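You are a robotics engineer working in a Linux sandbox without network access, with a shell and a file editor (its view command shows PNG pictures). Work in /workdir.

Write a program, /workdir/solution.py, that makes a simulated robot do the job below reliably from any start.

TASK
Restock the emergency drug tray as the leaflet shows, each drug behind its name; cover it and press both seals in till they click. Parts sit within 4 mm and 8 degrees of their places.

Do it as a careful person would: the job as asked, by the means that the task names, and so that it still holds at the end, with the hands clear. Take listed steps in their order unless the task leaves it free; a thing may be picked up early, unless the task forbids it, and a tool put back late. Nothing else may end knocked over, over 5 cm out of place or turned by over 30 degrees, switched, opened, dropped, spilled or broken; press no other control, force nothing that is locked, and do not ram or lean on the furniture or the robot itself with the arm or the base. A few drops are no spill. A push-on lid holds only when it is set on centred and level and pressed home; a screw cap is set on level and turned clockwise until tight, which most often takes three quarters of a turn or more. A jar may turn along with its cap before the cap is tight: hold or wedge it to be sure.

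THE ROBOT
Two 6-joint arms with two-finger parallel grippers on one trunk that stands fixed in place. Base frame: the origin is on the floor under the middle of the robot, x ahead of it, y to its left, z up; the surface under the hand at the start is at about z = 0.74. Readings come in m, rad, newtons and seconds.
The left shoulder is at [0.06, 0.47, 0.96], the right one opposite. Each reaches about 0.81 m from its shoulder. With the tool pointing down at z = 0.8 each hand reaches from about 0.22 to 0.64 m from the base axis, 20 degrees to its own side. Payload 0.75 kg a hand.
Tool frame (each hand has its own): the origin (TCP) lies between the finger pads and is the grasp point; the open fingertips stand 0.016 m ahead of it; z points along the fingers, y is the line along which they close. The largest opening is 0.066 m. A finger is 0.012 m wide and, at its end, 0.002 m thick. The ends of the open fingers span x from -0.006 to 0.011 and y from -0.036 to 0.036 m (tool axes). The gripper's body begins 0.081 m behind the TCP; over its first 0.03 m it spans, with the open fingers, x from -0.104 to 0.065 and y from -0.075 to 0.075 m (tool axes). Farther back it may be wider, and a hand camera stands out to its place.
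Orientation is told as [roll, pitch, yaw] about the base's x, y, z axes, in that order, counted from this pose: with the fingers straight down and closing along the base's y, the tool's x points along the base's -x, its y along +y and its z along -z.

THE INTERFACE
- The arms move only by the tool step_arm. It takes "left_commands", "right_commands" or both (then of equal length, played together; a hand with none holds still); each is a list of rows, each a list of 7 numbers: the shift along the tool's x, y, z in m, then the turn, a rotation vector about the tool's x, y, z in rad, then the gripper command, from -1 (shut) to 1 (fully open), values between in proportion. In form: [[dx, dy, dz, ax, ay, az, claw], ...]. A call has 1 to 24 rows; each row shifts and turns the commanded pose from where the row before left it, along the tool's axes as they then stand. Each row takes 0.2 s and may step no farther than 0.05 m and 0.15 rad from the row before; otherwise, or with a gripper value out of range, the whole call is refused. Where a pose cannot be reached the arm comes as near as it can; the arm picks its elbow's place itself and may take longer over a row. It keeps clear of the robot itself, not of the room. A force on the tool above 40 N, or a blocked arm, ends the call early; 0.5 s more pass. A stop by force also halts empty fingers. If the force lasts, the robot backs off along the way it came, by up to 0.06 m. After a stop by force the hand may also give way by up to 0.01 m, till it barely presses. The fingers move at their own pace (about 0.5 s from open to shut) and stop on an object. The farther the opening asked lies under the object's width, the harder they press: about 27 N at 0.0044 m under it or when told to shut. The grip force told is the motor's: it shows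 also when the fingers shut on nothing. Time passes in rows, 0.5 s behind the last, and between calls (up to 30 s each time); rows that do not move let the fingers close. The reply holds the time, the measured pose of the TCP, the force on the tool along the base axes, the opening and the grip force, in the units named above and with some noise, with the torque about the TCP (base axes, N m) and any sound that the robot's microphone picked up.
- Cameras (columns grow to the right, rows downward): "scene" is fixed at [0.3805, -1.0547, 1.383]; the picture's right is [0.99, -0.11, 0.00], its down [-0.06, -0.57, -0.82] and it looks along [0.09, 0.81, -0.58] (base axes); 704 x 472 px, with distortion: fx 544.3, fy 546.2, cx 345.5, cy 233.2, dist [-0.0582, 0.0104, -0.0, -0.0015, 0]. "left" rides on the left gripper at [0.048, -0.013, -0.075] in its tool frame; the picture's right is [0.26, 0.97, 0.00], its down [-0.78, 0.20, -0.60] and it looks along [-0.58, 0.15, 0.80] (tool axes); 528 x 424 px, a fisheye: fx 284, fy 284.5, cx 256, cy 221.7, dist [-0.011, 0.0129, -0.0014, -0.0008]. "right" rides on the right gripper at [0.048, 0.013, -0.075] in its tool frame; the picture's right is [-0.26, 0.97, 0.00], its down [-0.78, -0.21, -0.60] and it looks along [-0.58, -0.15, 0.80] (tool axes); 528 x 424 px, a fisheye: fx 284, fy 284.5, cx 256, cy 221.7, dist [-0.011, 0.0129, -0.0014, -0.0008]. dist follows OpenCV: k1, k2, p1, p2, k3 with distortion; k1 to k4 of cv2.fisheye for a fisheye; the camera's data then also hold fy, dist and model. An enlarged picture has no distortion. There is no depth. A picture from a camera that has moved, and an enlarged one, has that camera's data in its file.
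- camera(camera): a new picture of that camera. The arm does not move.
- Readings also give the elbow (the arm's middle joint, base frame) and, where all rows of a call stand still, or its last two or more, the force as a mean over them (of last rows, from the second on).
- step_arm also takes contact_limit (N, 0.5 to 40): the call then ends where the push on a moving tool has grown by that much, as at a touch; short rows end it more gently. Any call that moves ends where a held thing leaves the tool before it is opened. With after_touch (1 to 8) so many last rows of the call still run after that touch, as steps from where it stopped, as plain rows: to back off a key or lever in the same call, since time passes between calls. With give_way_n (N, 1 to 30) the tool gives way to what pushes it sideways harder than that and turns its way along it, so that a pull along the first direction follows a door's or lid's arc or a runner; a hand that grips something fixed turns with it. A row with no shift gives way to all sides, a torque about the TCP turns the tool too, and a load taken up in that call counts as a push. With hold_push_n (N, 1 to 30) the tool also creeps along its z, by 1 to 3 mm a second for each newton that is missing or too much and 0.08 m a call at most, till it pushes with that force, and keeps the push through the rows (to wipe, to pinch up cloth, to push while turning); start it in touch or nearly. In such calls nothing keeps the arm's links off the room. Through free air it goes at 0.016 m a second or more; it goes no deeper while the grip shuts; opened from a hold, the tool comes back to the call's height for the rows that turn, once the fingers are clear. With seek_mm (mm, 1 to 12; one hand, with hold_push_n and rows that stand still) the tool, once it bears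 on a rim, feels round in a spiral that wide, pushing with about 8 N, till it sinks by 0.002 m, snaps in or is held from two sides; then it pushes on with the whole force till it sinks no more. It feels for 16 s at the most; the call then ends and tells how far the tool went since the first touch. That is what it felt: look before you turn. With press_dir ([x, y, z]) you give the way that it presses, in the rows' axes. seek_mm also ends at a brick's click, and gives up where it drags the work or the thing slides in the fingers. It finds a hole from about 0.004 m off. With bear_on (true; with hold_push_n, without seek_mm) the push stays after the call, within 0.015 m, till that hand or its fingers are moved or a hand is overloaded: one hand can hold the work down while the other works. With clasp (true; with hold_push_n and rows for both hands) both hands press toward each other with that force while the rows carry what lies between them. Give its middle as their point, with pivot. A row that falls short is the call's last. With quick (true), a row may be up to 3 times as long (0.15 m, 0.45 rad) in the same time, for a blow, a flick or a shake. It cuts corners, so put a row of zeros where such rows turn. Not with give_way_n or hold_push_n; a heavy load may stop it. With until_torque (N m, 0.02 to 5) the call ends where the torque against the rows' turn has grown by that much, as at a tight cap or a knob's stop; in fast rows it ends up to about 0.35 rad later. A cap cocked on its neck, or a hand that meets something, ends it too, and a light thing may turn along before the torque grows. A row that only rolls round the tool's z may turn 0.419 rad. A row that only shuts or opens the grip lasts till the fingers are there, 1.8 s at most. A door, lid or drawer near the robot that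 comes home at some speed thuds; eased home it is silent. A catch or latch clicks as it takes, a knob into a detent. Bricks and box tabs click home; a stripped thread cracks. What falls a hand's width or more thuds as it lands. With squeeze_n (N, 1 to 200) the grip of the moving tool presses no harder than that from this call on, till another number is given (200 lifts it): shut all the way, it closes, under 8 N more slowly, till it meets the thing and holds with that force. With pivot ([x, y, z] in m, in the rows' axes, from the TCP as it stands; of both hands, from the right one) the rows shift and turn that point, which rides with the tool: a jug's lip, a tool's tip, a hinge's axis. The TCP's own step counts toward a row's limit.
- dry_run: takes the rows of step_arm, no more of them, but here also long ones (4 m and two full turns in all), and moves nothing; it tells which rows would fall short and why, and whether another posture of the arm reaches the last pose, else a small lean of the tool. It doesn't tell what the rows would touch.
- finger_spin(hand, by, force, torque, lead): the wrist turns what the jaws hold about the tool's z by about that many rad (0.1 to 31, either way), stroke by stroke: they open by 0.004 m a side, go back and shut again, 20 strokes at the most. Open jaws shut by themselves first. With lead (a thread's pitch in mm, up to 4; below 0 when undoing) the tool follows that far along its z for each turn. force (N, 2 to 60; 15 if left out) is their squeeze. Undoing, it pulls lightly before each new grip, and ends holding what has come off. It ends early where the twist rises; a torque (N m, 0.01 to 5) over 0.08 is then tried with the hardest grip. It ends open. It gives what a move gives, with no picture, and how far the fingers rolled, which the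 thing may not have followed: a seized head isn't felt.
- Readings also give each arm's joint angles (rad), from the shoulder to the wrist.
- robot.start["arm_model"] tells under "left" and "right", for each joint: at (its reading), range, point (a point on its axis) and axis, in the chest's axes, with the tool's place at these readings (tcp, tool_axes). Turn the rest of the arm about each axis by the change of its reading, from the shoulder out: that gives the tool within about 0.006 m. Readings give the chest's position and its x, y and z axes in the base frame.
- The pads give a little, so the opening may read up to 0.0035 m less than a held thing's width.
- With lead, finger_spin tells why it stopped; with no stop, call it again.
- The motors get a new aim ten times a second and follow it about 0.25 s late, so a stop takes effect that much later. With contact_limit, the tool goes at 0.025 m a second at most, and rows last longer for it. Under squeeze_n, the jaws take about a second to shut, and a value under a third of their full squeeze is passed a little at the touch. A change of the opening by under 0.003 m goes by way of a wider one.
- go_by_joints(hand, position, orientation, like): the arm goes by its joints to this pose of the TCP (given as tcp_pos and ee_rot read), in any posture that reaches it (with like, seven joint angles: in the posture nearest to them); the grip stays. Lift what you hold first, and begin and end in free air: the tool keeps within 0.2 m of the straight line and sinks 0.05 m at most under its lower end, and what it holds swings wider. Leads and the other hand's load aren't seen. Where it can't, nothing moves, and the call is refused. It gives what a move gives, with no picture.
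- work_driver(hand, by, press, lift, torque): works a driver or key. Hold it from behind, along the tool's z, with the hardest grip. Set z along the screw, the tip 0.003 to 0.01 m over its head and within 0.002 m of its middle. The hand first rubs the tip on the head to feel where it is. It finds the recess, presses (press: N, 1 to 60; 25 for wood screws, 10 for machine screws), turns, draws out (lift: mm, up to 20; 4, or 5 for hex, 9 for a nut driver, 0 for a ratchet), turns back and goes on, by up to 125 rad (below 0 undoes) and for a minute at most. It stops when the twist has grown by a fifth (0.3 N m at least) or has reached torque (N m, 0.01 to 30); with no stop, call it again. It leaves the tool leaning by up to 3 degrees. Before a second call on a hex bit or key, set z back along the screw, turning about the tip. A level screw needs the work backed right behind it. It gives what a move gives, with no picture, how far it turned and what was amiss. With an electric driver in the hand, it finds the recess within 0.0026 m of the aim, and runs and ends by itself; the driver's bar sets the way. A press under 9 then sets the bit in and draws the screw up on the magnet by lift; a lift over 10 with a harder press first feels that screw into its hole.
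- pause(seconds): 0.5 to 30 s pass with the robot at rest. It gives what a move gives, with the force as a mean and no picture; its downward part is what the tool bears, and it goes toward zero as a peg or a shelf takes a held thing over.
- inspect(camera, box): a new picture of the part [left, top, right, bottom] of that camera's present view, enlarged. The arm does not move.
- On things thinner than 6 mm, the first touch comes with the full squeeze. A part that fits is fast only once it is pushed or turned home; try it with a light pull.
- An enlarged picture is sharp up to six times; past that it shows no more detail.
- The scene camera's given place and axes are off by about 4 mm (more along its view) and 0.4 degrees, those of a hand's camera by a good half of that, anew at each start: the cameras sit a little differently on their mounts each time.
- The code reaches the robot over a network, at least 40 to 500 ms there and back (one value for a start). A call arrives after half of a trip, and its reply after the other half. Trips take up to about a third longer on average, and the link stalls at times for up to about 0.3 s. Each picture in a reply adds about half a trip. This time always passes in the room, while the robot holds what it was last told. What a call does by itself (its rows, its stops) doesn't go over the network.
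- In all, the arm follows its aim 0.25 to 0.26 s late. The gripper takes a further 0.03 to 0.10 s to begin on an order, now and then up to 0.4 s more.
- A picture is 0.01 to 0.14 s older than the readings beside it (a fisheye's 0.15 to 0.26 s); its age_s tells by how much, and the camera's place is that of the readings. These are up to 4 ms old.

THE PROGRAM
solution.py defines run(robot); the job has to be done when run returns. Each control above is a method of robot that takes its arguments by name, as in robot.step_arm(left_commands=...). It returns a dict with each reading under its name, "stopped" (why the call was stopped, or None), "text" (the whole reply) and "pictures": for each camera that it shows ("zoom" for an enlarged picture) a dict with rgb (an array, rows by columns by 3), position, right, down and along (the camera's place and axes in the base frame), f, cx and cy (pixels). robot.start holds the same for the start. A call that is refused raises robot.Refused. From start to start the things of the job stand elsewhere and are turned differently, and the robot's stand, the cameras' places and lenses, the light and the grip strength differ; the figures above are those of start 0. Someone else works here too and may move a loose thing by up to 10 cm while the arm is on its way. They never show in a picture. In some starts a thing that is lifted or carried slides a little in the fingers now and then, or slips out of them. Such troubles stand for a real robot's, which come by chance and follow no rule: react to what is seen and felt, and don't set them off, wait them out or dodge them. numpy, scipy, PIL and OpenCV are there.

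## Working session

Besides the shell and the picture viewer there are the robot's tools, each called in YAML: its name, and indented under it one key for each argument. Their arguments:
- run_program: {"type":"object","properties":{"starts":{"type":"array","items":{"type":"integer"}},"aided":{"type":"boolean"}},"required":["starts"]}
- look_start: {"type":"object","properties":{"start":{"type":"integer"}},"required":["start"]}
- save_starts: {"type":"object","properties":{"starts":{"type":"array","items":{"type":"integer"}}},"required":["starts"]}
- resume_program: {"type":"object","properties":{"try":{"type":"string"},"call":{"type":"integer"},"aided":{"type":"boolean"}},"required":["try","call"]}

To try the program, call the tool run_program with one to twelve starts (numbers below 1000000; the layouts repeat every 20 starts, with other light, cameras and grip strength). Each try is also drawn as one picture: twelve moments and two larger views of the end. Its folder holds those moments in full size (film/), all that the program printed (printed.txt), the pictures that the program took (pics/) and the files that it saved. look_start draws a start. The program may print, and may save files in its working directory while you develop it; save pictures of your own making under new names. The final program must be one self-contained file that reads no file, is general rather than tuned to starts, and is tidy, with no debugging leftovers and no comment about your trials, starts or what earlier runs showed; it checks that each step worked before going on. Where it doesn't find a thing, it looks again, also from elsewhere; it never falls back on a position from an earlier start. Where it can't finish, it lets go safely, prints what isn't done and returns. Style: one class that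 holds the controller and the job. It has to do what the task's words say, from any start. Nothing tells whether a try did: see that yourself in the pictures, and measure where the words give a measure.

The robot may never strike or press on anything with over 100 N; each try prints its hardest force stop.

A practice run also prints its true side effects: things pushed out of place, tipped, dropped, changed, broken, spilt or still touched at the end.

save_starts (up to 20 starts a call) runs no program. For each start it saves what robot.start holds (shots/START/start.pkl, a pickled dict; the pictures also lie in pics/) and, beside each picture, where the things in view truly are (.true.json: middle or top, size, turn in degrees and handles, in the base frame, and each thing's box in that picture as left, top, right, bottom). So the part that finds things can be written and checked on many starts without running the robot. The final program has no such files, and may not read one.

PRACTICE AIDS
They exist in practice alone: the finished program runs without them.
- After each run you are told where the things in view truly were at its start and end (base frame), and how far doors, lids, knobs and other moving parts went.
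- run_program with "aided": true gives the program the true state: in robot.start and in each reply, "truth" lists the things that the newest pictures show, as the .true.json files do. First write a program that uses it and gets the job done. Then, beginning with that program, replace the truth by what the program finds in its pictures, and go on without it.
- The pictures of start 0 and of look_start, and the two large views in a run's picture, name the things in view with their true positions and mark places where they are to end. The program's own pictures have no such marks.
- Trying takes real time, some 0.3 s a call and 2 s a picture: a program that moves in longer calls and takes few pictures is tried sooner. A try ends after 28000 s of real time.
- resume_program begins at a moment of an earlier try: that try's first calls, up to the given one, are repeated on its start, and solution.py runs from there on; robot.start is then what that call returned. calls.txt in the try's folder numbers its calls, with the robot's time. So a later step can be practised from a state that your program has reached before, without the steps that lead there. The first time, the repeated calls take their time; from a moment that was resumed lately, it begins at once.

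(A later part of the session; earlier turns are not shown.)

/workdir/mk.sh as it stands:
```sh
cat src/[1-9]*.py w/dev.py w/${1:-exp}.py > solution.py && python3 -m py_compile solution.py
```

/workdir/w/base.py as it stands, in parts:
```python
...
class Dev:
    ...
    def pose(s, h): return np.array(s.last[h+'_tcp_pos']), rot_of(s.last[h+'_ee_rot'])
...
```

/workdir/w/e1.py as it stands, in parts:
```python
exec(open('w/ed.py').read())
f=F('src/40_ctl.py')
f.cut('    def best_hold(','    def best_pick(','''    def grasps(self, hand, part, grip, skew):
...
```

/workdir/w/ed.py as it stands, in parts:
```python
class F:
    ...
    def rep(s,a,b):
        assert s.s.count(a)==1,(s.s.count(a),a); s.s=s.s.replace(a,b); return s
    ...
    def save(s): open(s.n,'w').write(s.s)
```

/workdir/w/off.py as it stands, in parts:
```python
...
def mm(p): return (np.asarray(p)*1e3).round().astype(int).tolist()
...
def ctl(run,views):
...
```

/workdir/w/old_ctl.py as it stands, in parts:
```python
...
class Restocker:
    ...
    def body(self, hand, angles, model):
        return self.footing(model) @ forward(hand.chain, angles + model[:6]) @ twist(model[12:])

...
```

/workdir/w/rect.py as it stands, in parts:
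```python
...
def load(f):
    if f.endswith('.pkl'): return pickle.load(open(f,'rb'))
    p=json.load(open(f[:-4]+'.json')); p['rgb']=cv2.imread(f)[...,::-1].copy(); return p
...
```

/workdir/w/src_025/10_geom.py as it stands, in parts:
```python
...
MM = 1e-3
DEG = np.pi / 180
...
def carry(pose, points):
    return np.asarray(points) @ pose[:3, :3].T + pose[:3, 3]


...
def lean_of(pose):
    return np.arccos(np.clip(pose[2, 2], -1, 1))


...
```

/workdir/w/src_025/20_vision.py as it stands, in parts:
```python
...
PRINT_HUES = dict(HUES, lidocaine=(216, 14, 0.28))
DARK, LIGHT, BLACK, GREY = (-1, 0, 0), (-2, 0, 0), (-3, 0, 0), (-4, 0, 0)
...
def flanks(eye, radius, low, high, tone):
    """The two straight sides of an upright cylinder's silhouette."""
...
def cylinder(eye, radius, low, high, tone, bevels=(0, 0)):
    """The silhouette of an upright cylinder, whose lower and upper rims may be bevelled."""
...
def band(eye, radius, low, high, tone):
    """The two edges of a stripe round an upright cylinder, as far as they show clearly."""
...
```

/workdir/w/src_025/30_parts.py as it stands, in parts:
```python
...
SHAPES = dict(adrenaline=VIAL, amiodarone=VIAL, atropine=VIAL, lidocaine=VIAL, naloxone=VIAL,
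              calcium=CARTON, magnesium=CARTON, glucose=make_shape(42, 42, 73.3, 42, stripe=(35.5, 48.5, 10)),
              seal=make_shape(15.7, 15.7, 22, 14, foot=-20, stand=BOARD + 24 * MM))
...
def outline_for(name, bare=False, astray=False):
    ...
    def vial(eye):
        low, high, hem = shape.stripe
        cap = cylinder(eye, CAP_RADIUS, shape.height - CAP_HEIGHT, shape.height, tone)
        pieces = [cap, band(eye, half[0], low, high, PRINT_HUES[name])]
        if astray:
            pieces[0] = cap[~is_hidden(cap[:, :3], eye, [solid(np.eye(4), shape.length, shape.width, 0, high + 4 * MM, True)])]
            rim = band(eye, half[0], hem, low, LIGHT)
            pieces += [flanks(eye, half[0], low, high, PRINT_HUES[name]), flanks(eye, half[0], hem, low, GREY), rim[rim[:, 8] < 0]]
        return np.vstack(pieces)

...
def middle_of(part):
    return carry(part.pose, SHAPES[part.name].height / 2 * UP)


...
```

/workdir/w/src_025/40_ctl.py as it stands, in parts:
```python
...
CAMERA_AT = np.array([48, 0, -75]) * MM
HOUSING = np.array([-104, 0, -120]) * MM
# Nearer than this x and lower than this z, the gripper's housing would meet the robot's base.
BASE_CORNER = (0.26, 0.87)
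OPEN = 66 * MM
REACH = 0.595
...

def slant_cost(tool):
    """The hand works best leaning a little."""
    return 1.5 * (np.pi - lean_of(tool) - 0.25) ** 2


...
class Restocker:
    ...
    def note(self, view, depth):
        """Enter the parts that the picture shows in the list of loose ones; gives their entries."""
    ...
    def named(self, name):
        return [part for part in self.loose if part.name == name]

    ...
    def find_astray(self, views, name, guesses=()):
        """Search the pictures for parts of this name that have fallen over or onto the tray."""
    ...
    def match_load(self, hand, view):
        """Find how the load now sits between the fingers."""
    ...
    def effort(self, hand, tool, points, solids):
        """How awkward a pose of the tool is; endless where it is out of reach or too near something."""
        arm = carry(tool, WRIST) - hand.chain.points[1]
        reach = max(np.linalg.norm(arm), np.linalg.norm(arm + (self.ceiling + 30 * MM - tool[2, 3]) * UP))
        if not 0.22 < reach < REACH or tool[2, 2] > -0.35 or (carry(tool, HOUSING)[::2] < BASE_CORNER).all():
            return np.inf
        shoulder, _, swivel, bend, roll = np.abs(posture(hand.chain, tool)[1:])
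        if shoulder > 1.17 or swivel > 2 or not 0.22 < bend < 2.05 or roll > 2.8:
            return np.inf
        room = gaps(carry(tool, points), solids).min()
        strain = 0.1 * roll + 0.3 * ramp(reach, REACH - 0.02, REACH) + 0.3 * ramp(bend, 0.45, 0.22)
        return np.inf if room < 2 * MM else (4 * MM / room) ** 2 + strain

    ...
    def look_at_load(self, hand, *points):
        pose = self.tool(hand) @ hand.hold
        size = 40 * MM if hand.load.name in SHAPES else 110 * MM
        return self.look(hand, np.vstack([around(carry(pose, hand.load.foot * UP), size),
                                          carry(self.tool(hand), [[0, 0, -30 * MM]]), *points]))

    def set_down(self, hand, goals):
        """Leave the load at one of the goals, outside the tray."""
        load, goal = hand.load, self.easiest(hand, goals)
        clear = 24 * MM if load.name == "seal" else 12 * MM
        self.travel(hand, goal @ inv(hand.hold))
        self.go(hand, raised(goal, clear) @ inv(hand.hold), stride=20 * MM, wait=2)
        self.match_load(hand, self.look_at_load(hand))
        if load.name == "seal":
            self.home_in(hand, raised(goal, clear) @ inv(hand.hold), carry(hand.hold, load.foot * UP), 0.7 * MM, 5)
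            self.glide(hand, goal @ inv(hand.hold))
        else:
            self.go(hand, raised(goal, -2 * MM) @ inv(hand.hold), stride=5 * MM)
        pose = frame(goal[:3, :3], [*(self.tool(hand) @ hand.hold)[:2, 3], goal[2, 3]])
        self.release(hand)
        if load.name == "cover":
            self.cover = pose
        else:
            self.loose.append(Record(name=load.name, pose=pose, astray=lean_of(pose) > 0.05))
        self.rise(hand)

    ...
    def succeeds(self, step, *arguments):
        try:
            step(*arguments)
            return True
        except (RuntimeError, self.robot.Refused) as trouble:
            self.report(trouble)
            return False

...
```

View /workdir/w/a.png

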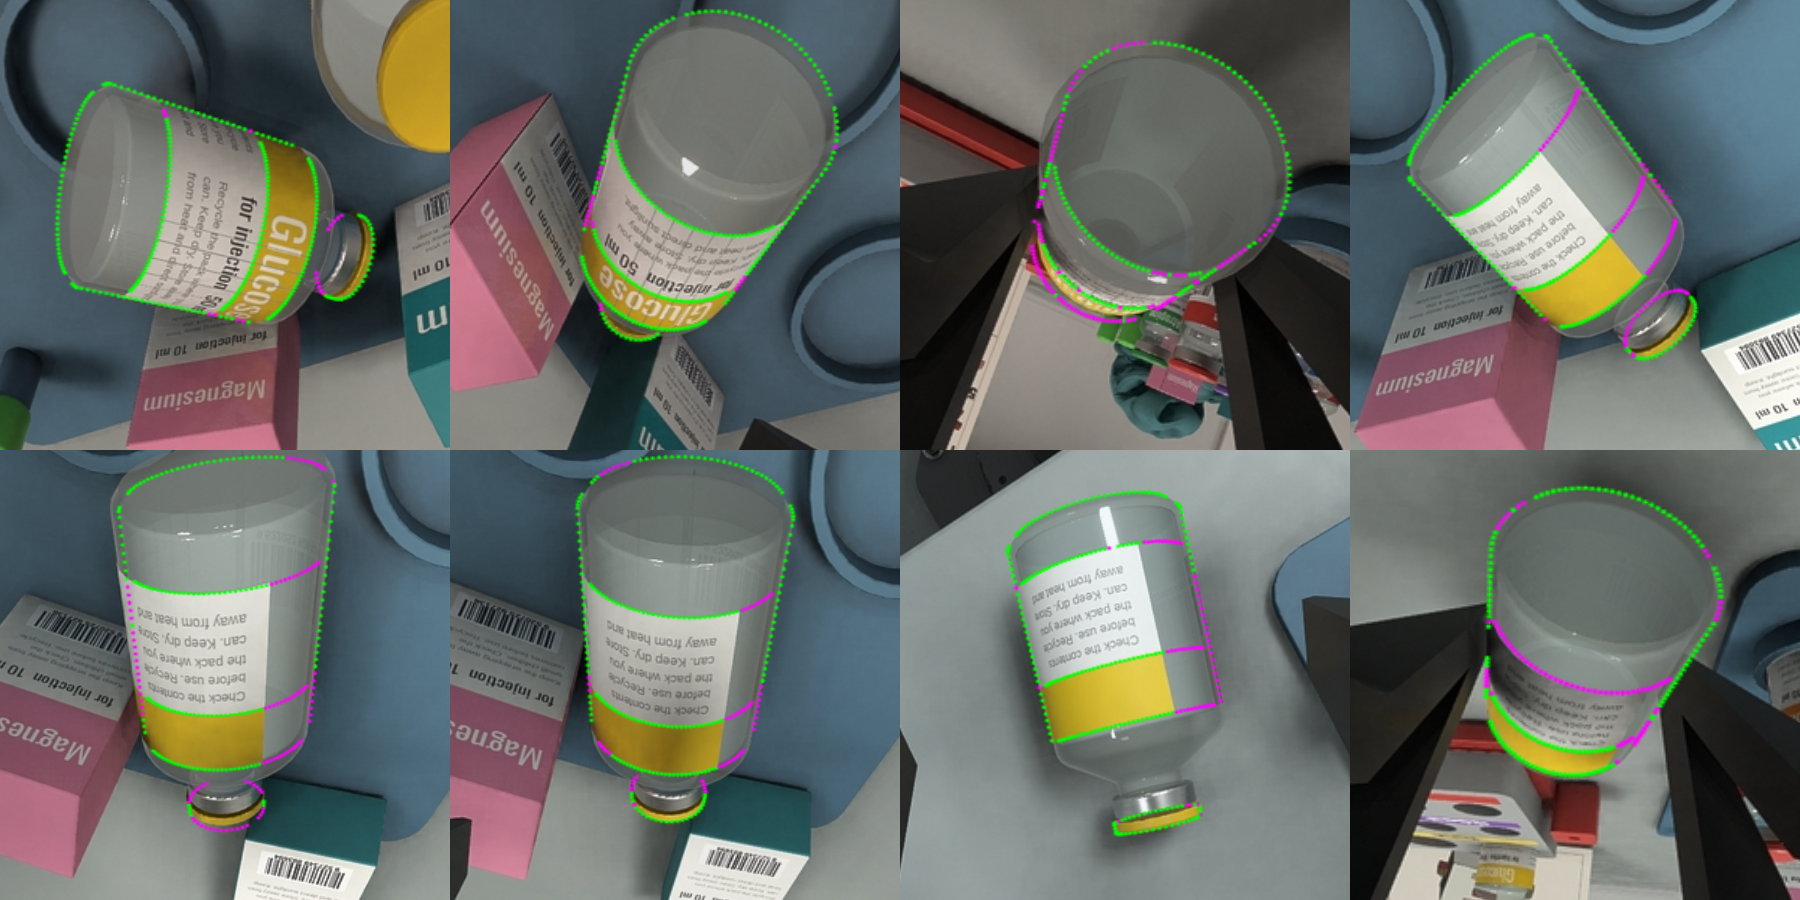

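```bash
cd /workdir && cat > w/tmp.py <<'E'
exec(open('w/ed.py').read())
F('src/30_parts.py').rep("stripe=(35.5, 48.5, 10)","stripe=(35.1, 48.3, 11.3)").rep(
"""            rim = band(eye, half[0], hem, low, LIGHT)
            pieces += [flanks(eye, half[0], low, high, PRINT_HUES[name]), flanks(eye, half[0], hem, low, GREY), rim[rim[:, 8] < 0]]
""",
"""            body = np.vstack([band(eye, half[0], hem, low, LIGHT), cylinder(eye, half[0], 0, low, GREY, (0.08 * half[0], 0))])
            pieces += [flanks(eye, half[0], low, high, PRINT_HUES[name]), body[body[:, 8] <= 0]]
""").save()
F('src/40_ctl.py').rep("""HOUSING = np.array([-104, 0, -120]) * MM
# Nearer than this x and lower than this z, the gripper's housing would meet the robot's base.
BASE_CORNER = (0.26, 0.87)
""","""HOUSING = np.array([[-104, 0, -120], [0, 0, -200]]) * MM
""").rep("""def slant_cost(tool):""",'''def meets_base(tool):
    """Whether the gripper's housing or the wrist would come up against the robot's own base and trunk."""
    x, _, z = carry(tool, HOUSING).T
    return ((x < 0.26) & (z < 0.87 + np.maximum(0, 0.16 - x))).any()


def slant_cost(tool):''').rep("(carry(tool, HOUSING)[::2] < BASE_CORNER).all()","meets_base(tool)").rep(
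"""        self.match_load(hand, self.look_at_load(hand))
        if load.name == "seal":""","""        self.succeeds(self.match_load, hand, self.look_at_load(hand))
        if load.name == "seal":""").save()
E
python3 w/tmp.py; cat w/t3.py w/t1.py w/t5.py; ls runs | tr '\n' ' '
```

```text
exec(open('w/off.py').read())
for run,a,name in (('023_start5',92,'magnesium'),('023_start5',107,'magnesium'),('023_start5',14,'magnesium'),('023_start4',14,'magnesium'),('022_start4',14,'magnesium'),('018_start44',14,'magnesium'),('023_start28',54,'calcium'),('023_start1',40,'calcium')):
    d,V=ctl(run,range(a,a+12)); d.loose=[]
    for v in V: d.note(v,1)
    st=[mm(middle_of(p)) for p in d.named(name)]; d.loose=[p for p in d.loose if p.name!=name]; t0=time.time(); d.find_astray(V,name)
    print(run,a,'standing',st,[(mm(middle_of(r)),round(lean_of(r.pose)/DEG),round(np.arctan2(r.pose[1,2],r.pose[0,2])/DEG),round(r.worth)) for r in d.named(name)],f't{time.time()-t0:.1f}',flush=True)
exec(open('w/off.py').read())
def parts_of(v): return [Record(name=n,pose=p,astray=lean_of(p)>.05) for n,p in v.loose]
for run,n,name in (('023_start4',65,'magnesium'),('023_start28',35,'calcium')):
    d,V=ctl(run,[n-2,n-1,n,7,9,11,12]); v=V[2]; d.tray=v.tray; d.stocked=v.stocked; d.loose=parts_of(v)
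    part=min((p for p in d.loose if p.name==name),key=lambda p:np.linalg.norm((p.pose-v.tool)[:2,3]))
    d.look=lambda *a: v; t0=time.time()
    try: r=d.look_again(v.hand,part)
    except RuntimeError as e: print(run,e); continue
    print(run,name,'was',mm(middle_of(part)),'now',mm(middle_of(r)),r.astray,'lean',round(lean_of(r.pose)/DEG),'head',round(np.arctan2(r.pose[1,2],r.pose[0,2])/DEG),round(getattr(r,'worth',0)),f't{time.time()-t0:.1f}',plan(d,r),'| relay',mm(d.free_spots()[0][1][:3,3]),[(p.name[:3],mm(p.pose[:2,3])) for p in d.loose if p.pose[1,3]<-.05],flush=True)
exec(open('w/off.py').read())
def parts_of(v): return [Record(name=n,pose=p,astray=lean_of(p)>.05) for n,p in v.loose]
d,V=ctl('023_start4',[65,7,9,11,12]); v=V[0]; d.tray=v.tray; d.stocked=v.stocked; base=[p for p in parts_of(v) if p.name!='magnesium']
for (x,y),head,spin in (((621,49),2,90),((626,42),-5,90),((630,50),10,90),((635,40),0,90),((625,60),25,90),((625,40),-25,90),((625,45),0,0),((625,130),5,90),((610,30),50,90)):
    pose=yawed(head*DEG,[x*MM,y*MM,.756+.005*(spin==0)])@twist([0,0,0,0,96*DEG,0])@yawed(spin*DEG)@shift(z=-.033)
    p=Record(name='magnesium',pose=pose,astray=True); d.loose=base+[p]
    print(x,y,head,spin,plan(d,p),flush=True)
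002_start0 003_start0 004_start0 005_start0 005_start1 005_start2 006_start0 007_start0 008_start0 009_start0 010_start0 010_start1 011_start0 012_start0 012_start1 013_start1 014_start0 015_start3 015_start4 015_start5 015_start6 016_start0 016_start1 016_start7 017_start27 017_start28 017_start29 017_start30 017_start31 017_start32 017_start33 017_start34 018_start35 018_start36 018_start37 018_start38 018_start39 018_start40 018_start41 018_start42 018_start43 018_start44 018_start45 018_start46 019_start47 019_start48 019_start49 019_start50 019_start51 019_start52 019_start53 019_start54 019_start55 019_start56 019_start57 019_start60 020_start1 020_start7 021_start1 021_start3 021_start4 021_start7 022_start0 022_start1 022_start2 022_start28 022_start29 022_start3 022_start4 022_start5 022_start6 022_start7 023_start0 023_start1 023_start2 023_start28 023_start29 023_start3 023_start30 023_start4 023_start5 023_start6 024_start4 025_start2 025_start28 025_start30 025_start31 025_start4 025_start44 025_start5 025_start6 
```

```bash
cd /workdir && grep -E "\] (ASTRAY|MISSING)" runs/02[1-5]*/out.txt | grep -v -E "ASTRAY (magnesium|calcium)" | cut -c1-150 | head -60
```

```text
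runs/022_start2/out.txt:[ 88 t173 v29] ASTRAY glucose [542.5  99.  766. ] lean 94 head 7 worth 89
runs/022_start2/out.txt:[127 t271 v44] ASTRAY glucose [543.7  99.3 765. ] lean 94 head 7 worth 100
runs/022_start29/out.txt:[ 93 t166 v29] ASTRAY glucose [545.1 143.3 767.4] lean 106 head 49 worth 108
runs/022_start29/out.txt:[126 t241 v43] ASTRAY glucose [546.6 143.7 766.1] lean 105 head 49 worth 117
runs/022_start29/out.txt:[159 t316 v57] ASTRAY glucose [544.8 143.5 768. ] lean 106 head 49 worth 103
runs/022_start4/out.txt:[ 66 t136 v25] ASTRAY glucose [540.4  36.8 769.8] lean 108 head -15 worth 90
runs/022_start4/out.txt:[ 66 t136 v25] MISSING ['magnesium']
runs/022_start7/out.txt:[ 89 t172 v29] MISSING ['glucose']
runs/022_start7/out.txt:[118 t237 v42] MISSING ['glucose']
runs/022_start7/out.txt:[147 t302 v55] MISSING ['glucose']
runs/023_start2/out.txt:[ 87 t174 v29] ASTRAY glucose [536.4 102.4 761. ] lean 102 head -52 worth 157
runs/023_start2/out.txt:[158 t341 v48] ASTRAY glucose [537.1  97.8 761. ] lean 99 head -55 worth 129
runs/023_start2/out.txt:[191 t422 v62] ASTRAY glucose [534.9 101.1 761.9] lean 102 head -52 worth 128
runs/023_start29/out.txt:[ 89 t159 v29] ASTRAY glucose [352.  326.4 761. ] lean 95 head 47 worth 32
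runs/023_start30/out.txt:[ 92 t179 v29] ASTRAY glucose [485.4 179.4 761. ] lean 107 head 111 worth 171
runs/023_start30/out.txt:[127 t257 v44] ASTRAY glucose [485.7 179.5 761. ] lean 108 head 110 worth 171
runs/023_start30/out.txt:[162 t334 v59] ASTRAY glucose [485.4 179.5 761. ] lean 107 head 111 worth 191
runs/023_start4/out.txt:[ 66 t138 v25] ASTRAY glucose [539.8  27.9 771.1] lean 103 head -34 worth 148
runs/023_start4/out.txt:[156 t356 v47] ASTRAY glucose [305.5 -84.8 761. ] lean 88 head -94 worth 177
runs/023_start5/out.txt:[ 60 t105 v25] ASTRAY glucose [537.3  61.8 772.9] lean 109 head 21 worth 84
runs/023_start5/out.txt:[120 t223 v42] ASTRAY glucose [541.9  60.7 769.1] lean 109 head 19 worth 93
runs/023_start5/out.txt:[208 t410 v64] ASTRAY glucose [305.5 -89.1 761. ] lean 87 head -102 worth 178
runs/025_start2/out.txt:[ 92 t199 v31] ASTRAY glucose [560.9  95.1 761. ] lean 75 head 19 worth 10
runs/025_start2/out.txt:[137 t334 v48] ASTRAY glucose [561.6  94.8 761. ] lean 74 head 19 worth 10
runs/025_start30/out.txt:[ 90 t179 v30] ASTRAY glucose [602.6 258.8 761. ] lean 87 head 121 worth 45
runs/025_start4/out.txt:[ 68 t149 v26] ASTRAY glucose [533.8  68.  769.9] lean 114 head 35 worth 32
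```

```bash
cd /workdir && cat > w/t10.py <<'E'
exec(open('w/off.py').read())
CASES=(('022_start2',18),('022_start29',18),('022_start4',14),('022_start7',18),('023_start2',18),('023_start29',18),('023_start30',18),('023_start4',14),('023_start5',14),('025_start2',19),('025_start30',18),('025_start4',14),('018_start44',14))
for run,a in CASES[int(sys.argv[1])::2]:
    name='glucose'
    d,V=ctl(run,range(a,a+12)); d.loose=[]
    for v in V: d.note(v,1)
    st=[mm(middle_of(p)) for p in d.named(name)]; t0=time.time(); d.find_astray(V,name)
    print(run,a,'standing',len(st),[(mm(middle_of(r)),round(lean_of(r.pose)/DEG),round(np.arctan2(r.pose[1,2],r.pose[0,2])/DEG),round(r.worth)) for r in d.named(name) if r.astray],f't{time.time()-t0:.1f}',flush=True)
E
(timeout 500 python3 w/t10.py 0 > w/o0.txt &  timeout 500 python3 w/t10.py 1 > w/o1.txt; wait); cat w/o0.txt w/o1.txt | sort
```

```text
018_start44 14 standing 1 [([548, 46, 763], 108, -14, 148)] t9.4
022_start2 18 standing 0 [([546, 96, 761], 90, 6, 132)] t9.5
022_start29 18 standing 0 [([544, 142, 768], 104, 50, 213)] t5.6
022_start4 14 standing 1 [([546, 35, 764], 105, -15, 138)] t7.7
022_start7 18 standing 0 [] t4.1
023_start2 18 standing 0 [([529, 95, 768], 103, -51, 156)] t11.0
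023_start29 18 standing 0 [([353, 327, 761], 90, 47, 166)] t6.0
023_start30 18 standing 0 [([485, 179, 762], 110, 109, 203)] t6.8
023_start4 14 standing 1 [([540, 29, 770], 104, -34, 156)] t7.1
023_start5 14 standing 1 [([547, 60, 761], 105, 22, 119)] t4.8
025_start2 19 standing 0 [([559, 101, 763], 89, 15, 121)] t10.6
025_start30 18 standing 0 [([604, 258, 761], 89, 121, 223)] t6.8
025_start4 14 standing 1 [([543, 68, 761], 107, 39, 138)] t4.5
```

```bash
cd /workdir && sh mk.sh drop && echo ok
```

```text
ok
```

run_program:
  starts: [4,6,2,0,1,3]
  aided: true

```text
start 4: the program ran to its end; ended at 742 s after 310 calls; force stops 0; side effects: none; picture: runs/026_start4/film.png
truly, at the start (base frame, m): emergency drug tray middle [0.479, -0.244, 0.757], turned -88.0 degrees; adrenaline vial middle [0.383, -0.026, 0.772], turned -115.0 degrees; adrenaline vial middle [0.328, 0.028, 0.772], turned -78.0 degrees; adrenaline vial middle [0.438, 0.082, 0.772], turned -91.0 degrees; atropine vial middle [0.383, 0.136, 0.772], turned -104.0 degrees; atropine vial middle [0.438, -0.026, 0.772], turned -67.0 degrees; atropine vial middle [0.328, 0.136, 0.772], turned -80.0 degrees; naloxone vial middle [0.383, 0.082, 0.772], turned -93.0 degrees; naloxone vial middle [0.438, 0.028, 0.772], turned -106.0 degrees; amiodarone vial middle [0.328, -0.026, 0.772], turned -69.0 degrees; amiodarone vial middle [0.438, 0.136, 0.772], turned -82.0 degrees; lidocaine vial middle [0.328, 0.082, 0.772], turned -95.0 degrees; lidocaine vial middle [0.383, 0.028, 0.772], turned -108.0 degrees; glucose vial middle [0.503, 0.127, 0.782], turned -98.0 degrees; calcium carton middle [0.573, 0.125, 0.779], turned -85.0 degrees; glucose vial middle [0.503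, 0.052, 0.782], turned -78.0 degrees
truly, at the end (base frame, m): emergency drug tray middle [0.479, -0.244, 0.757], turned -88.0 degrees; adrenaline vial middle [0.381, -0.026, 0.772], turned -114.0 degrees; adrenaline vial middle [0.327, 0.029, 0.772], turned -78.0 degrees; adrenaline vial middle [0.437, 0.083, 0.772], turned -91.0 degrees; atropine vial middle [0.382, 0.137, 0.772], turned -104.0 degrees; atropine vial middle [0.437, -0.025, 0.772], turned -67.0 degrees; atropine vial middle [0.327, 0.137, 0.772], turned -80.0 degrees; naloxone vial middle [0.382, 0.083, 0.772], turned -93.0 degrees; naloxone vial middle [0.437, 0.029, 0.772], turned -106.0 degrees; amiodarone vial middle [0.327, -0.025, 0.772], turned -69.0 degrees; amiodarone vial middle [0.437, 0.137, 0.772], turned -82.0 degrees; lidocaine vial middle [0.327, 0.083, 0.772], turned -95.0 degrees; lidocaine vial middle [0.382, 0.029, 0.772], turned -108.0 degrees; glucose vial middle [0.533, -0.143, 0.79], turned -105.0 degrees; calcium carton middle [0.536, -0.276, 0.787], turned -88.0 degrees; glucose vial middle [0.534, -0.208, 0.79], turned -13.0 degrees
Trouble: the glucose slipped out of the fingers
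Trouble: the glucose slipped out of the fingers
stopped with 4 stocked

start 6: the program ran to its end; ended at 486 s after 241 calls; force stops 0; side effects: none; picture: runs/026_start6/film.png
truly, at the start (base frame, m): emergency drug tray middle [0.46, -0.252, 0.757], turned -90.0 degrees; adrenaline vial middle [0.383, -0.026, 0.772], turned -115.0 degrees; adrenaline vial middle [0.328, 0.028, 0.772], turned -78.0 degrees; adrenaline vial middle [0.438, 0.082, 0.772], turned -91.0 degrees; atropine vial middle [0.383, 0.136, 0.772], turned -104.0 degrees; atropine vial middle [0.438, -0.026, 0.772], turned -67.0 degrees; atropine vial middle [0.328, 0.136, 0.772], turned -80.0 degrees; naloxone vial middle [0.383, 0.082, 0.772], turned -93.0 degrees; naloxone vial middle [0.438, 0.028, 0.772], turned -106.0 degrees; amiodarone vial middle [0.328, -0.026, 0.772], turned -69.0 degrees; amiodarone vial middle [0.438, 0.136, 0.772], turned -82.0 degrees; lidocaine vial middle [0.328, 0.082, 0.772], turned -95.0 degrees; lidocaine vial middle [0.383, 0.028, 0.772], turned -108.0 degrees; glucose vial middle [0.503, 0.127, 0.782], turned -98.0 degrees; calcium carton middle [0.573, 0.125, 0.779], turned -85.0 degrees; glucose vial middle [0.503, 0.052, 0.782], turned -78.0 degrees
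truly, at the end (base frame, m): emergency drug tray middle [0.46, -0.252, 0.757], turned -90.0 degrees; adrenaline vial middle [0.383, -0.026, 0.772], turned -115.0 degrees; adrenaline vial middle [0.328, 0.028, 0.772], turned -78.0 degrees; adrenaline vial middle [0.437, 0.082, 0.772], turned -91.0 degrees; atropine vial middle [0.382, 0.136, 0.772], turned -104.0 degrees; atropine vial middle [0.438, -0.026, 0.772], turned -67.0 degrees; atropine vial middle [0.327, 0.136, 0.772], turned -80.0 degrees; naloxone vial middle [0.382, 0.082, 0.772], turned -93.0 degrees; naloxone vial middle [0.438, 0.028, 0.772], turned -106.0 degrees; amiodarone vial middle [0.328, -0.026, 0.772], turned -69.0 degrees; amiodarone vial middle [0.437, 0.136, 0.772], turned -82.0 degrees; lidocaine vial middle [0.327, 0.082, 0.772], turned -95.0 degrees; lidocaine vial middle [0.383, 0.028, 0.772], turned -108.0 degrees; glucose vial middle [0.516, -0.218, 0.79], turned -98.0 degrees; calcium carton middle [0.255, -0.076, 0.753], turned -97.0 degrees; glucose vial middle [0.516, -0.153, 0.79], turned -78.0 degrees
Trouble: the calcium slipped out of the fingers
Trouble: something is in the right hand's way
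Trouble: something is in the right hand's way
Trouble: something is in the right hand's way
Not done: calcium into its pocket, magnesium into its pocket, naloxone into its pocket, naloxone into its pocket, amiodarone into its pocket, amiodarone into its pocket, lidocaine into its pocket, lidocaine into its pocket, adrenaline into its pocket, adrenaline into its pocket, adrenaline into its pocket, atropine into its pocket, atropine into its pocket, atropine into its pocket, the cover onto the tray, a seal into its lug, a seal into its lug

start 2: the program ran to its end; ended at 648 s after 289 calls; force stops 0; side effects: none; picture: runs/026_start2/film.png
truly, at the start (base frame, m): emergency drug tray middle [0.499, -0.261, 0.757], turned -90.0 degrees; adrenaline vial middle [0.383, -0.026, 0.772], turned -115.0 degrees; adrenaline vial middle [0.328, 0.028, 0.772], turned -78.0 degrees; adrenaline vial middle [0.438, 0.082, 0.772], turned -91.0 degrees; atropine vial middle [0.383, 0.136, 0.772], turned -104.0 degrees; atropine vial middle [0.438, -0.026, 0.772], turned -67.0 degrees; atropine vial middle [0.328, 0.136, 0.772], turned -80.0 degrees; naloxone vial middle [0.383, 0.082, 0.772], turned -93.0 degrees; naloxone vial middle [0.438, 0.028, 0.772], turned -106.0 degrees; amiodarone vial middle [0.328, -0.026, 0.772], turned -69.0 degrees; amiodarone vial middle [0.438, 0.136, 0.772], turned -82.0 degrees; lidocaine vial middle [0.328, 0.082, 0.772], turned -95.0 degrees; lidocaine vial middle [0.383, 0.028, 0.772], turned -108.0 degrees; glucose vial middle [0.503, 0.127, 0.782], turned -98.0 degrees; calcium carton middle [0.573, 0.125, 0.779], turned -85.0 degrees; glucose vial middle [0.503, 0.052, 0.782], turned -78.0 degrees
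truly, at the end (base frame, m): emergency drug tray middle [0.499, -0.261, 0.757], turned -90.0 degrees; adrenaline vial middle [0.382, -0.026, 0.772], turned -115.0 degrees; adrenaline vial middle [0.328, 0.028, 0.772], turned -78.0 degrees; adrenaline vial middle [0.438, 0.081, 0.772], turned -91.0 degrees; atropine vial middle [0.383, 0.136, 0.772], turned -104.0 degrees; atropine vial middle [0.437, -0.027, 0.772], turned -67.0 degrees; atropine vial middle [0.328, 0.136, 0.772], turned -80.0 degrees; naloxone vial middle [0.383, 0.082, 0.772], turned -93.0 degrees; naloxone vial middle [0.438, 0.027, 0.772], turned -106.0 degrees; amiodarone vial middle [0.327, -0.026, 0.772], turned -69.0 degrees; amiodarone vial middle [0.438, 0.135, 0.772], turned -82.0 degrees; lidocaine vial middle [0.328, 0.082, 0.772], turned -95.0 degrees; lidocaine vial middle [0.383, 0.028, 0.772], turned -108.0 degrees; glucose vial middle [0.555, -0.227, 0.79], turned -81.0 degrees; calcium carton middle [0.555, -0.296, 0.787], turned 89.0 degrees; glucose vial middle [0.556, -0.163, 0.79], turned -77.0 degrees
Trouble: the glucose slipped out of the fingers
Trouble: the calcium is no longer where it was
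stopped with 4 stocked

start 0: the program ran to its end; ended at 318 s after 193 calls; force stops 0; side effects: none; picture: runs/026_start0/film.png
truly, at the start (base frame, m): emergency drug tray middle [0.503, -0.254, 0.757], turned -98.0 degrees; adrenaline vial middle [0.383, -0.026, 0.772], turned -115.0 degrees; adrenaline vial middle [0.328, 0.028, 0.772], turned -78.0 degrees; adrenaline vial middle [0.438, 0.082, 0.772], turned -91.0 degrees; atropine vial middle [0.383, 0.136, 0.772], turned -104.0 degrees; atropine vial middle [0.438, -0.026, 0.772], turned -67.0 degrees; atropine vial middle [0.328, 0.136, 0.772], turned -80.0 degrees; naloxone vial middle [0.383, 0.082, 0.772], turned -93.0 degrees; naloxone vial middle [0.438, 0.028, 0.772], turned -106.0 degrees; amiodarone vial middle [0.328, -0.026, 0.772], turned -69.0 degrees; amiodarone vial middle [0.438, 0.136, 0.772], turned -82.0 degrees; lidocaine vial middle [0.328, 0.082, 0.772], turned -95.0 degrees; lidocaine vial middle [0.383, 0.028, 0.772], turned -108.0 degrees; glucose vial middle [0.503, 0.127, 0.782], turned -98.0 degrees; calcium carton middle [0.573, 0.125, 0.779], turned -85.0 degrees; glucose vial middle [0.503, 0.052, 0.782], turned -78.0 degrees
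truly, at the end (base frame, m): emergency drug tray middle [0.503, -0.254, 0.757], turned -98.0 degrees; adrenaline vial middle [0.383, -0.026, 0.772], turned -115.0 degrees; adrenaline vial middle [0.328, 0.028, 0.772], turned -78.0 degrees; adrenaline vial middle [0.438, 0.082, 0.772], turned -91.0 degrees; atropine vial middle [0.383, 0.136, 0.772], turned -104.0 degrees; atropine vial middle [0.438, -0.026, 0.772], turned -67.0 degrees; atropine vial middle [0.328, 0.136, 0.772], turned -80.0 degrees; naloxone vial middle [0.383, 0.082, 0.772], turned -93.0 degrees; naloxone vial middle [0.438, 0.028, 0.772], turned -106.0 degrees; amiodarone vial middle [0.328, -0.026, 0.772], turned -69.0 degrees; amiodarone vial middle [0.438, 0.136, 0.772], turned -82.0 degrees; lidocaine vial middle [0.328, 0.082, 0.772], turned -95.0 degrees; lidocaine vial middle [0.383, 0.028, 0.772], turned -108.0 degrees; glucose vial middle [0.564, -0.227, 0.79], turned -105.0 degrees; calcium carton middle [0.554, -0.294, 0.787], turned -98.0 degrees; glucose vial middle [0.572, -0.164, 0.79], turned -95.0 degrees
Trouble: the calcium slipped out of the fingers
stopped with 4 stocked

start 1: the program ran to its end; ended at 414 s after 230 calls; force stops 0; side effects: none; picture: runs/026_start1/film.png
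truly, at the start (base frame, m): emergency drug tray middle [0.475, -0.274, 0.757], turned -87.0 degrees; adrenaline vial middle [0.383, -0.026, 0.772], turned -115.0 degrees; adrenaline vial middle [0.328, 0.028, 0.772], turned -78.0 degrees; adrenaline vial middle [0.438, 0.082, 0.772], turned -91.0 degrees; atropine vial middle [0.383, 0.136, 0.772], turned -104.0 degrees; atropine vial middle [0.438, -0.026, 0.772], turned -67.0 degrees; atropine vial middle [0.328, 0.136, 0.772], turned -80.0 degrees; naloxone vial middle [0.383, 0.082, 0.772], turned -93.0 degrees; naloxone vial middle [0.438, 0.028, 0.772], turned -106.0 degrees; amiodarone vial middle [0.328, -0.026, 0.772], turned -69.0 degrees; amiodarone vial middle [0.438, 0.136, 0.772], turned -82.0 degrees; lidocaine vial middle [0.328, 0.082, 0.772], turned -95.0 degrees; lidocaine vial middle [0.383, 0.028, 0.772], turned -108.0 degrees; glucose vial middle [0.503, 0.127, 0.782], turned -98.0 degrees; calcium carton middle [0.573, 0.125, 0.779], turned -85.0 degrees; glucose vial middle [0.503, 0.052, 0.782], turned -78.0 degrees
truly, at the end (base frame, m): emergency drug tray middle [0.475, -0.274, 0.757], turned -87.0 degrees; adrenaline vial middle [0.383, -0.026, 0.772], turned -115.0 degrees; adrenaline vial middle [0.328, 0.028, 0.772], turned -78.0 degrees; adrenaline vial middle [0.438, 0.082, 0.772], turned -91.0 degrees; atropine vial middle [0.383, 0.136, 0.772], turned -104.0 degrees; atropine vial middle [0.438, -0.026, 0.772], turned -67.0 degrees; atropine vial middle [0.328, 0.136, 0.772], turned -80.0 degrees; naloxone vial middle [0.383, 0.082, 0.772], turned -93.0 degrees; naloxone vial middle [0.438, 0.028, 0.772], turned -106.0 degrees; amiodarone vial middle [0.328, -0.026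, 0.772], turned -69.0 degrees; amiodarone vial middle [0.438, 0.136, 0.772], turned -82.0 degrees; lidocaine vial middle [0.328, 0.082, 0.772], turned -95.0 degrees; lidocaine vial middle [0.383, 0.028, 0.772], turned -108.0 degrees; glucose vial middle [0.53, -0.237, 0.79], turned -94.0 degrees; calcium carton middle [0.534, -0.304, 0.787], turned -87.0 degrees; glucose vial middle [0.526, -0.173, 0.79], turned -74.0 degrees
Trouble: the calcium slipped out of the fingers
stopped with 4 stocked

start 3: the program ran to its end; ended at 340 s after 191 calls; force stops 0; side effects: none; picture: runs/026_start3/film.png
truly, at the start (base frame, m): emergency drug tray middle [0.459, -0.256, 0.757], turned -94.0 degrees; adrenaline vial middle [0.383, -0.026, 0.772], turned -115.0 degrees; adrenaline vial middle [0.328, 0.028, 0.772], turned -78.0 degrees; adrenaline vial middle [0.438, 0.082, 0.772], turned -91.0 degrees; atropine vial middle [0.383, 0.136, 0.772], turned -104.0 degrees; atropine vial middle [0.438, -0.026, 0.772], turned -67.0 degrees; atropine vial middle [0.328, 0.136, 0.772], turned -80.0 degrees; naloxone vial middle [0.383, 0.082, 0.772], turned -93.0 degrees; naloxone vial middle [0.438, 0.028, 0.772], turned -106.0 degrees; amiodarone vial middle [0.328, -0.026, 0.772], turned -69.0 degrees; amiodarone vial middle [0.438, 0.136, 0.772], turned -82.0 degrees; lidocaine vial middle [0.328, 0.082, 0.772], turned -95.0 degrees; lidocaine vial middle [0.383, 0.028, 0.772], turned -108.0 degrees; glucose vial middle [0.503, 0.127, 0.782], turned -98.0 degrees; calcium carton middle [0.573, 0.125, 0.779], turned -85.0 degrees; glucose vial middle [0.503, 0.052, 0.782], turned -78.0 degrees
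truly, at the end (base frame, m): emergency drug tray middle [0.459, -0.256, 0.757], turned -94.0 degrees; adrenaline vial middle [0.383, -0.026, 0.772], turned -115.0 degrees; adrenaline vial middle [0.328, 0.028, 0.772], turned -78.0 degrees; adrenaline vial middle [0.438, 0.082, 0.772], turned -91.0 degrees; atropine vial middle [0.383, 0.136, 0.772], turned -104.0 degrees; atropine vial middle [0.438, -0.025, 0.772], turned -67.0 degrees; atropine vial middle [0.328, 0.136, 0.772], turned -80.0 degrees; naloxone vial middle [0.383, 0.082, 0.772], turned -93.0 degrees; naloxone vial middle [0.438, 0.029, 0.772], turned -106.0 degrees; amiodarone vial middle [0.328, -0.026, 0.772], turned -69.0 degrees; amiodarone vial middle [0.438, 0.137, 0.772], turned -82.0 degrees; lidocaine vial middle [0.328, 0.082, 0.772], turned -95.0 degrees; lidocaine vial middle [0.383, 0.028, 0.772], turned -108.0 degrees; glucose vial middle [0.517, -0.226, 0.79], turned -101.0 degrees; calcium carton middle [0.512, -0.292, 0.787], turned -94.0 degrees; glucose vial middle [0.521, -0.161, 0.79], turned -78.0 degrees
Trouble: the calcium slipped out of the fingers
stopped with 4 stocked
```

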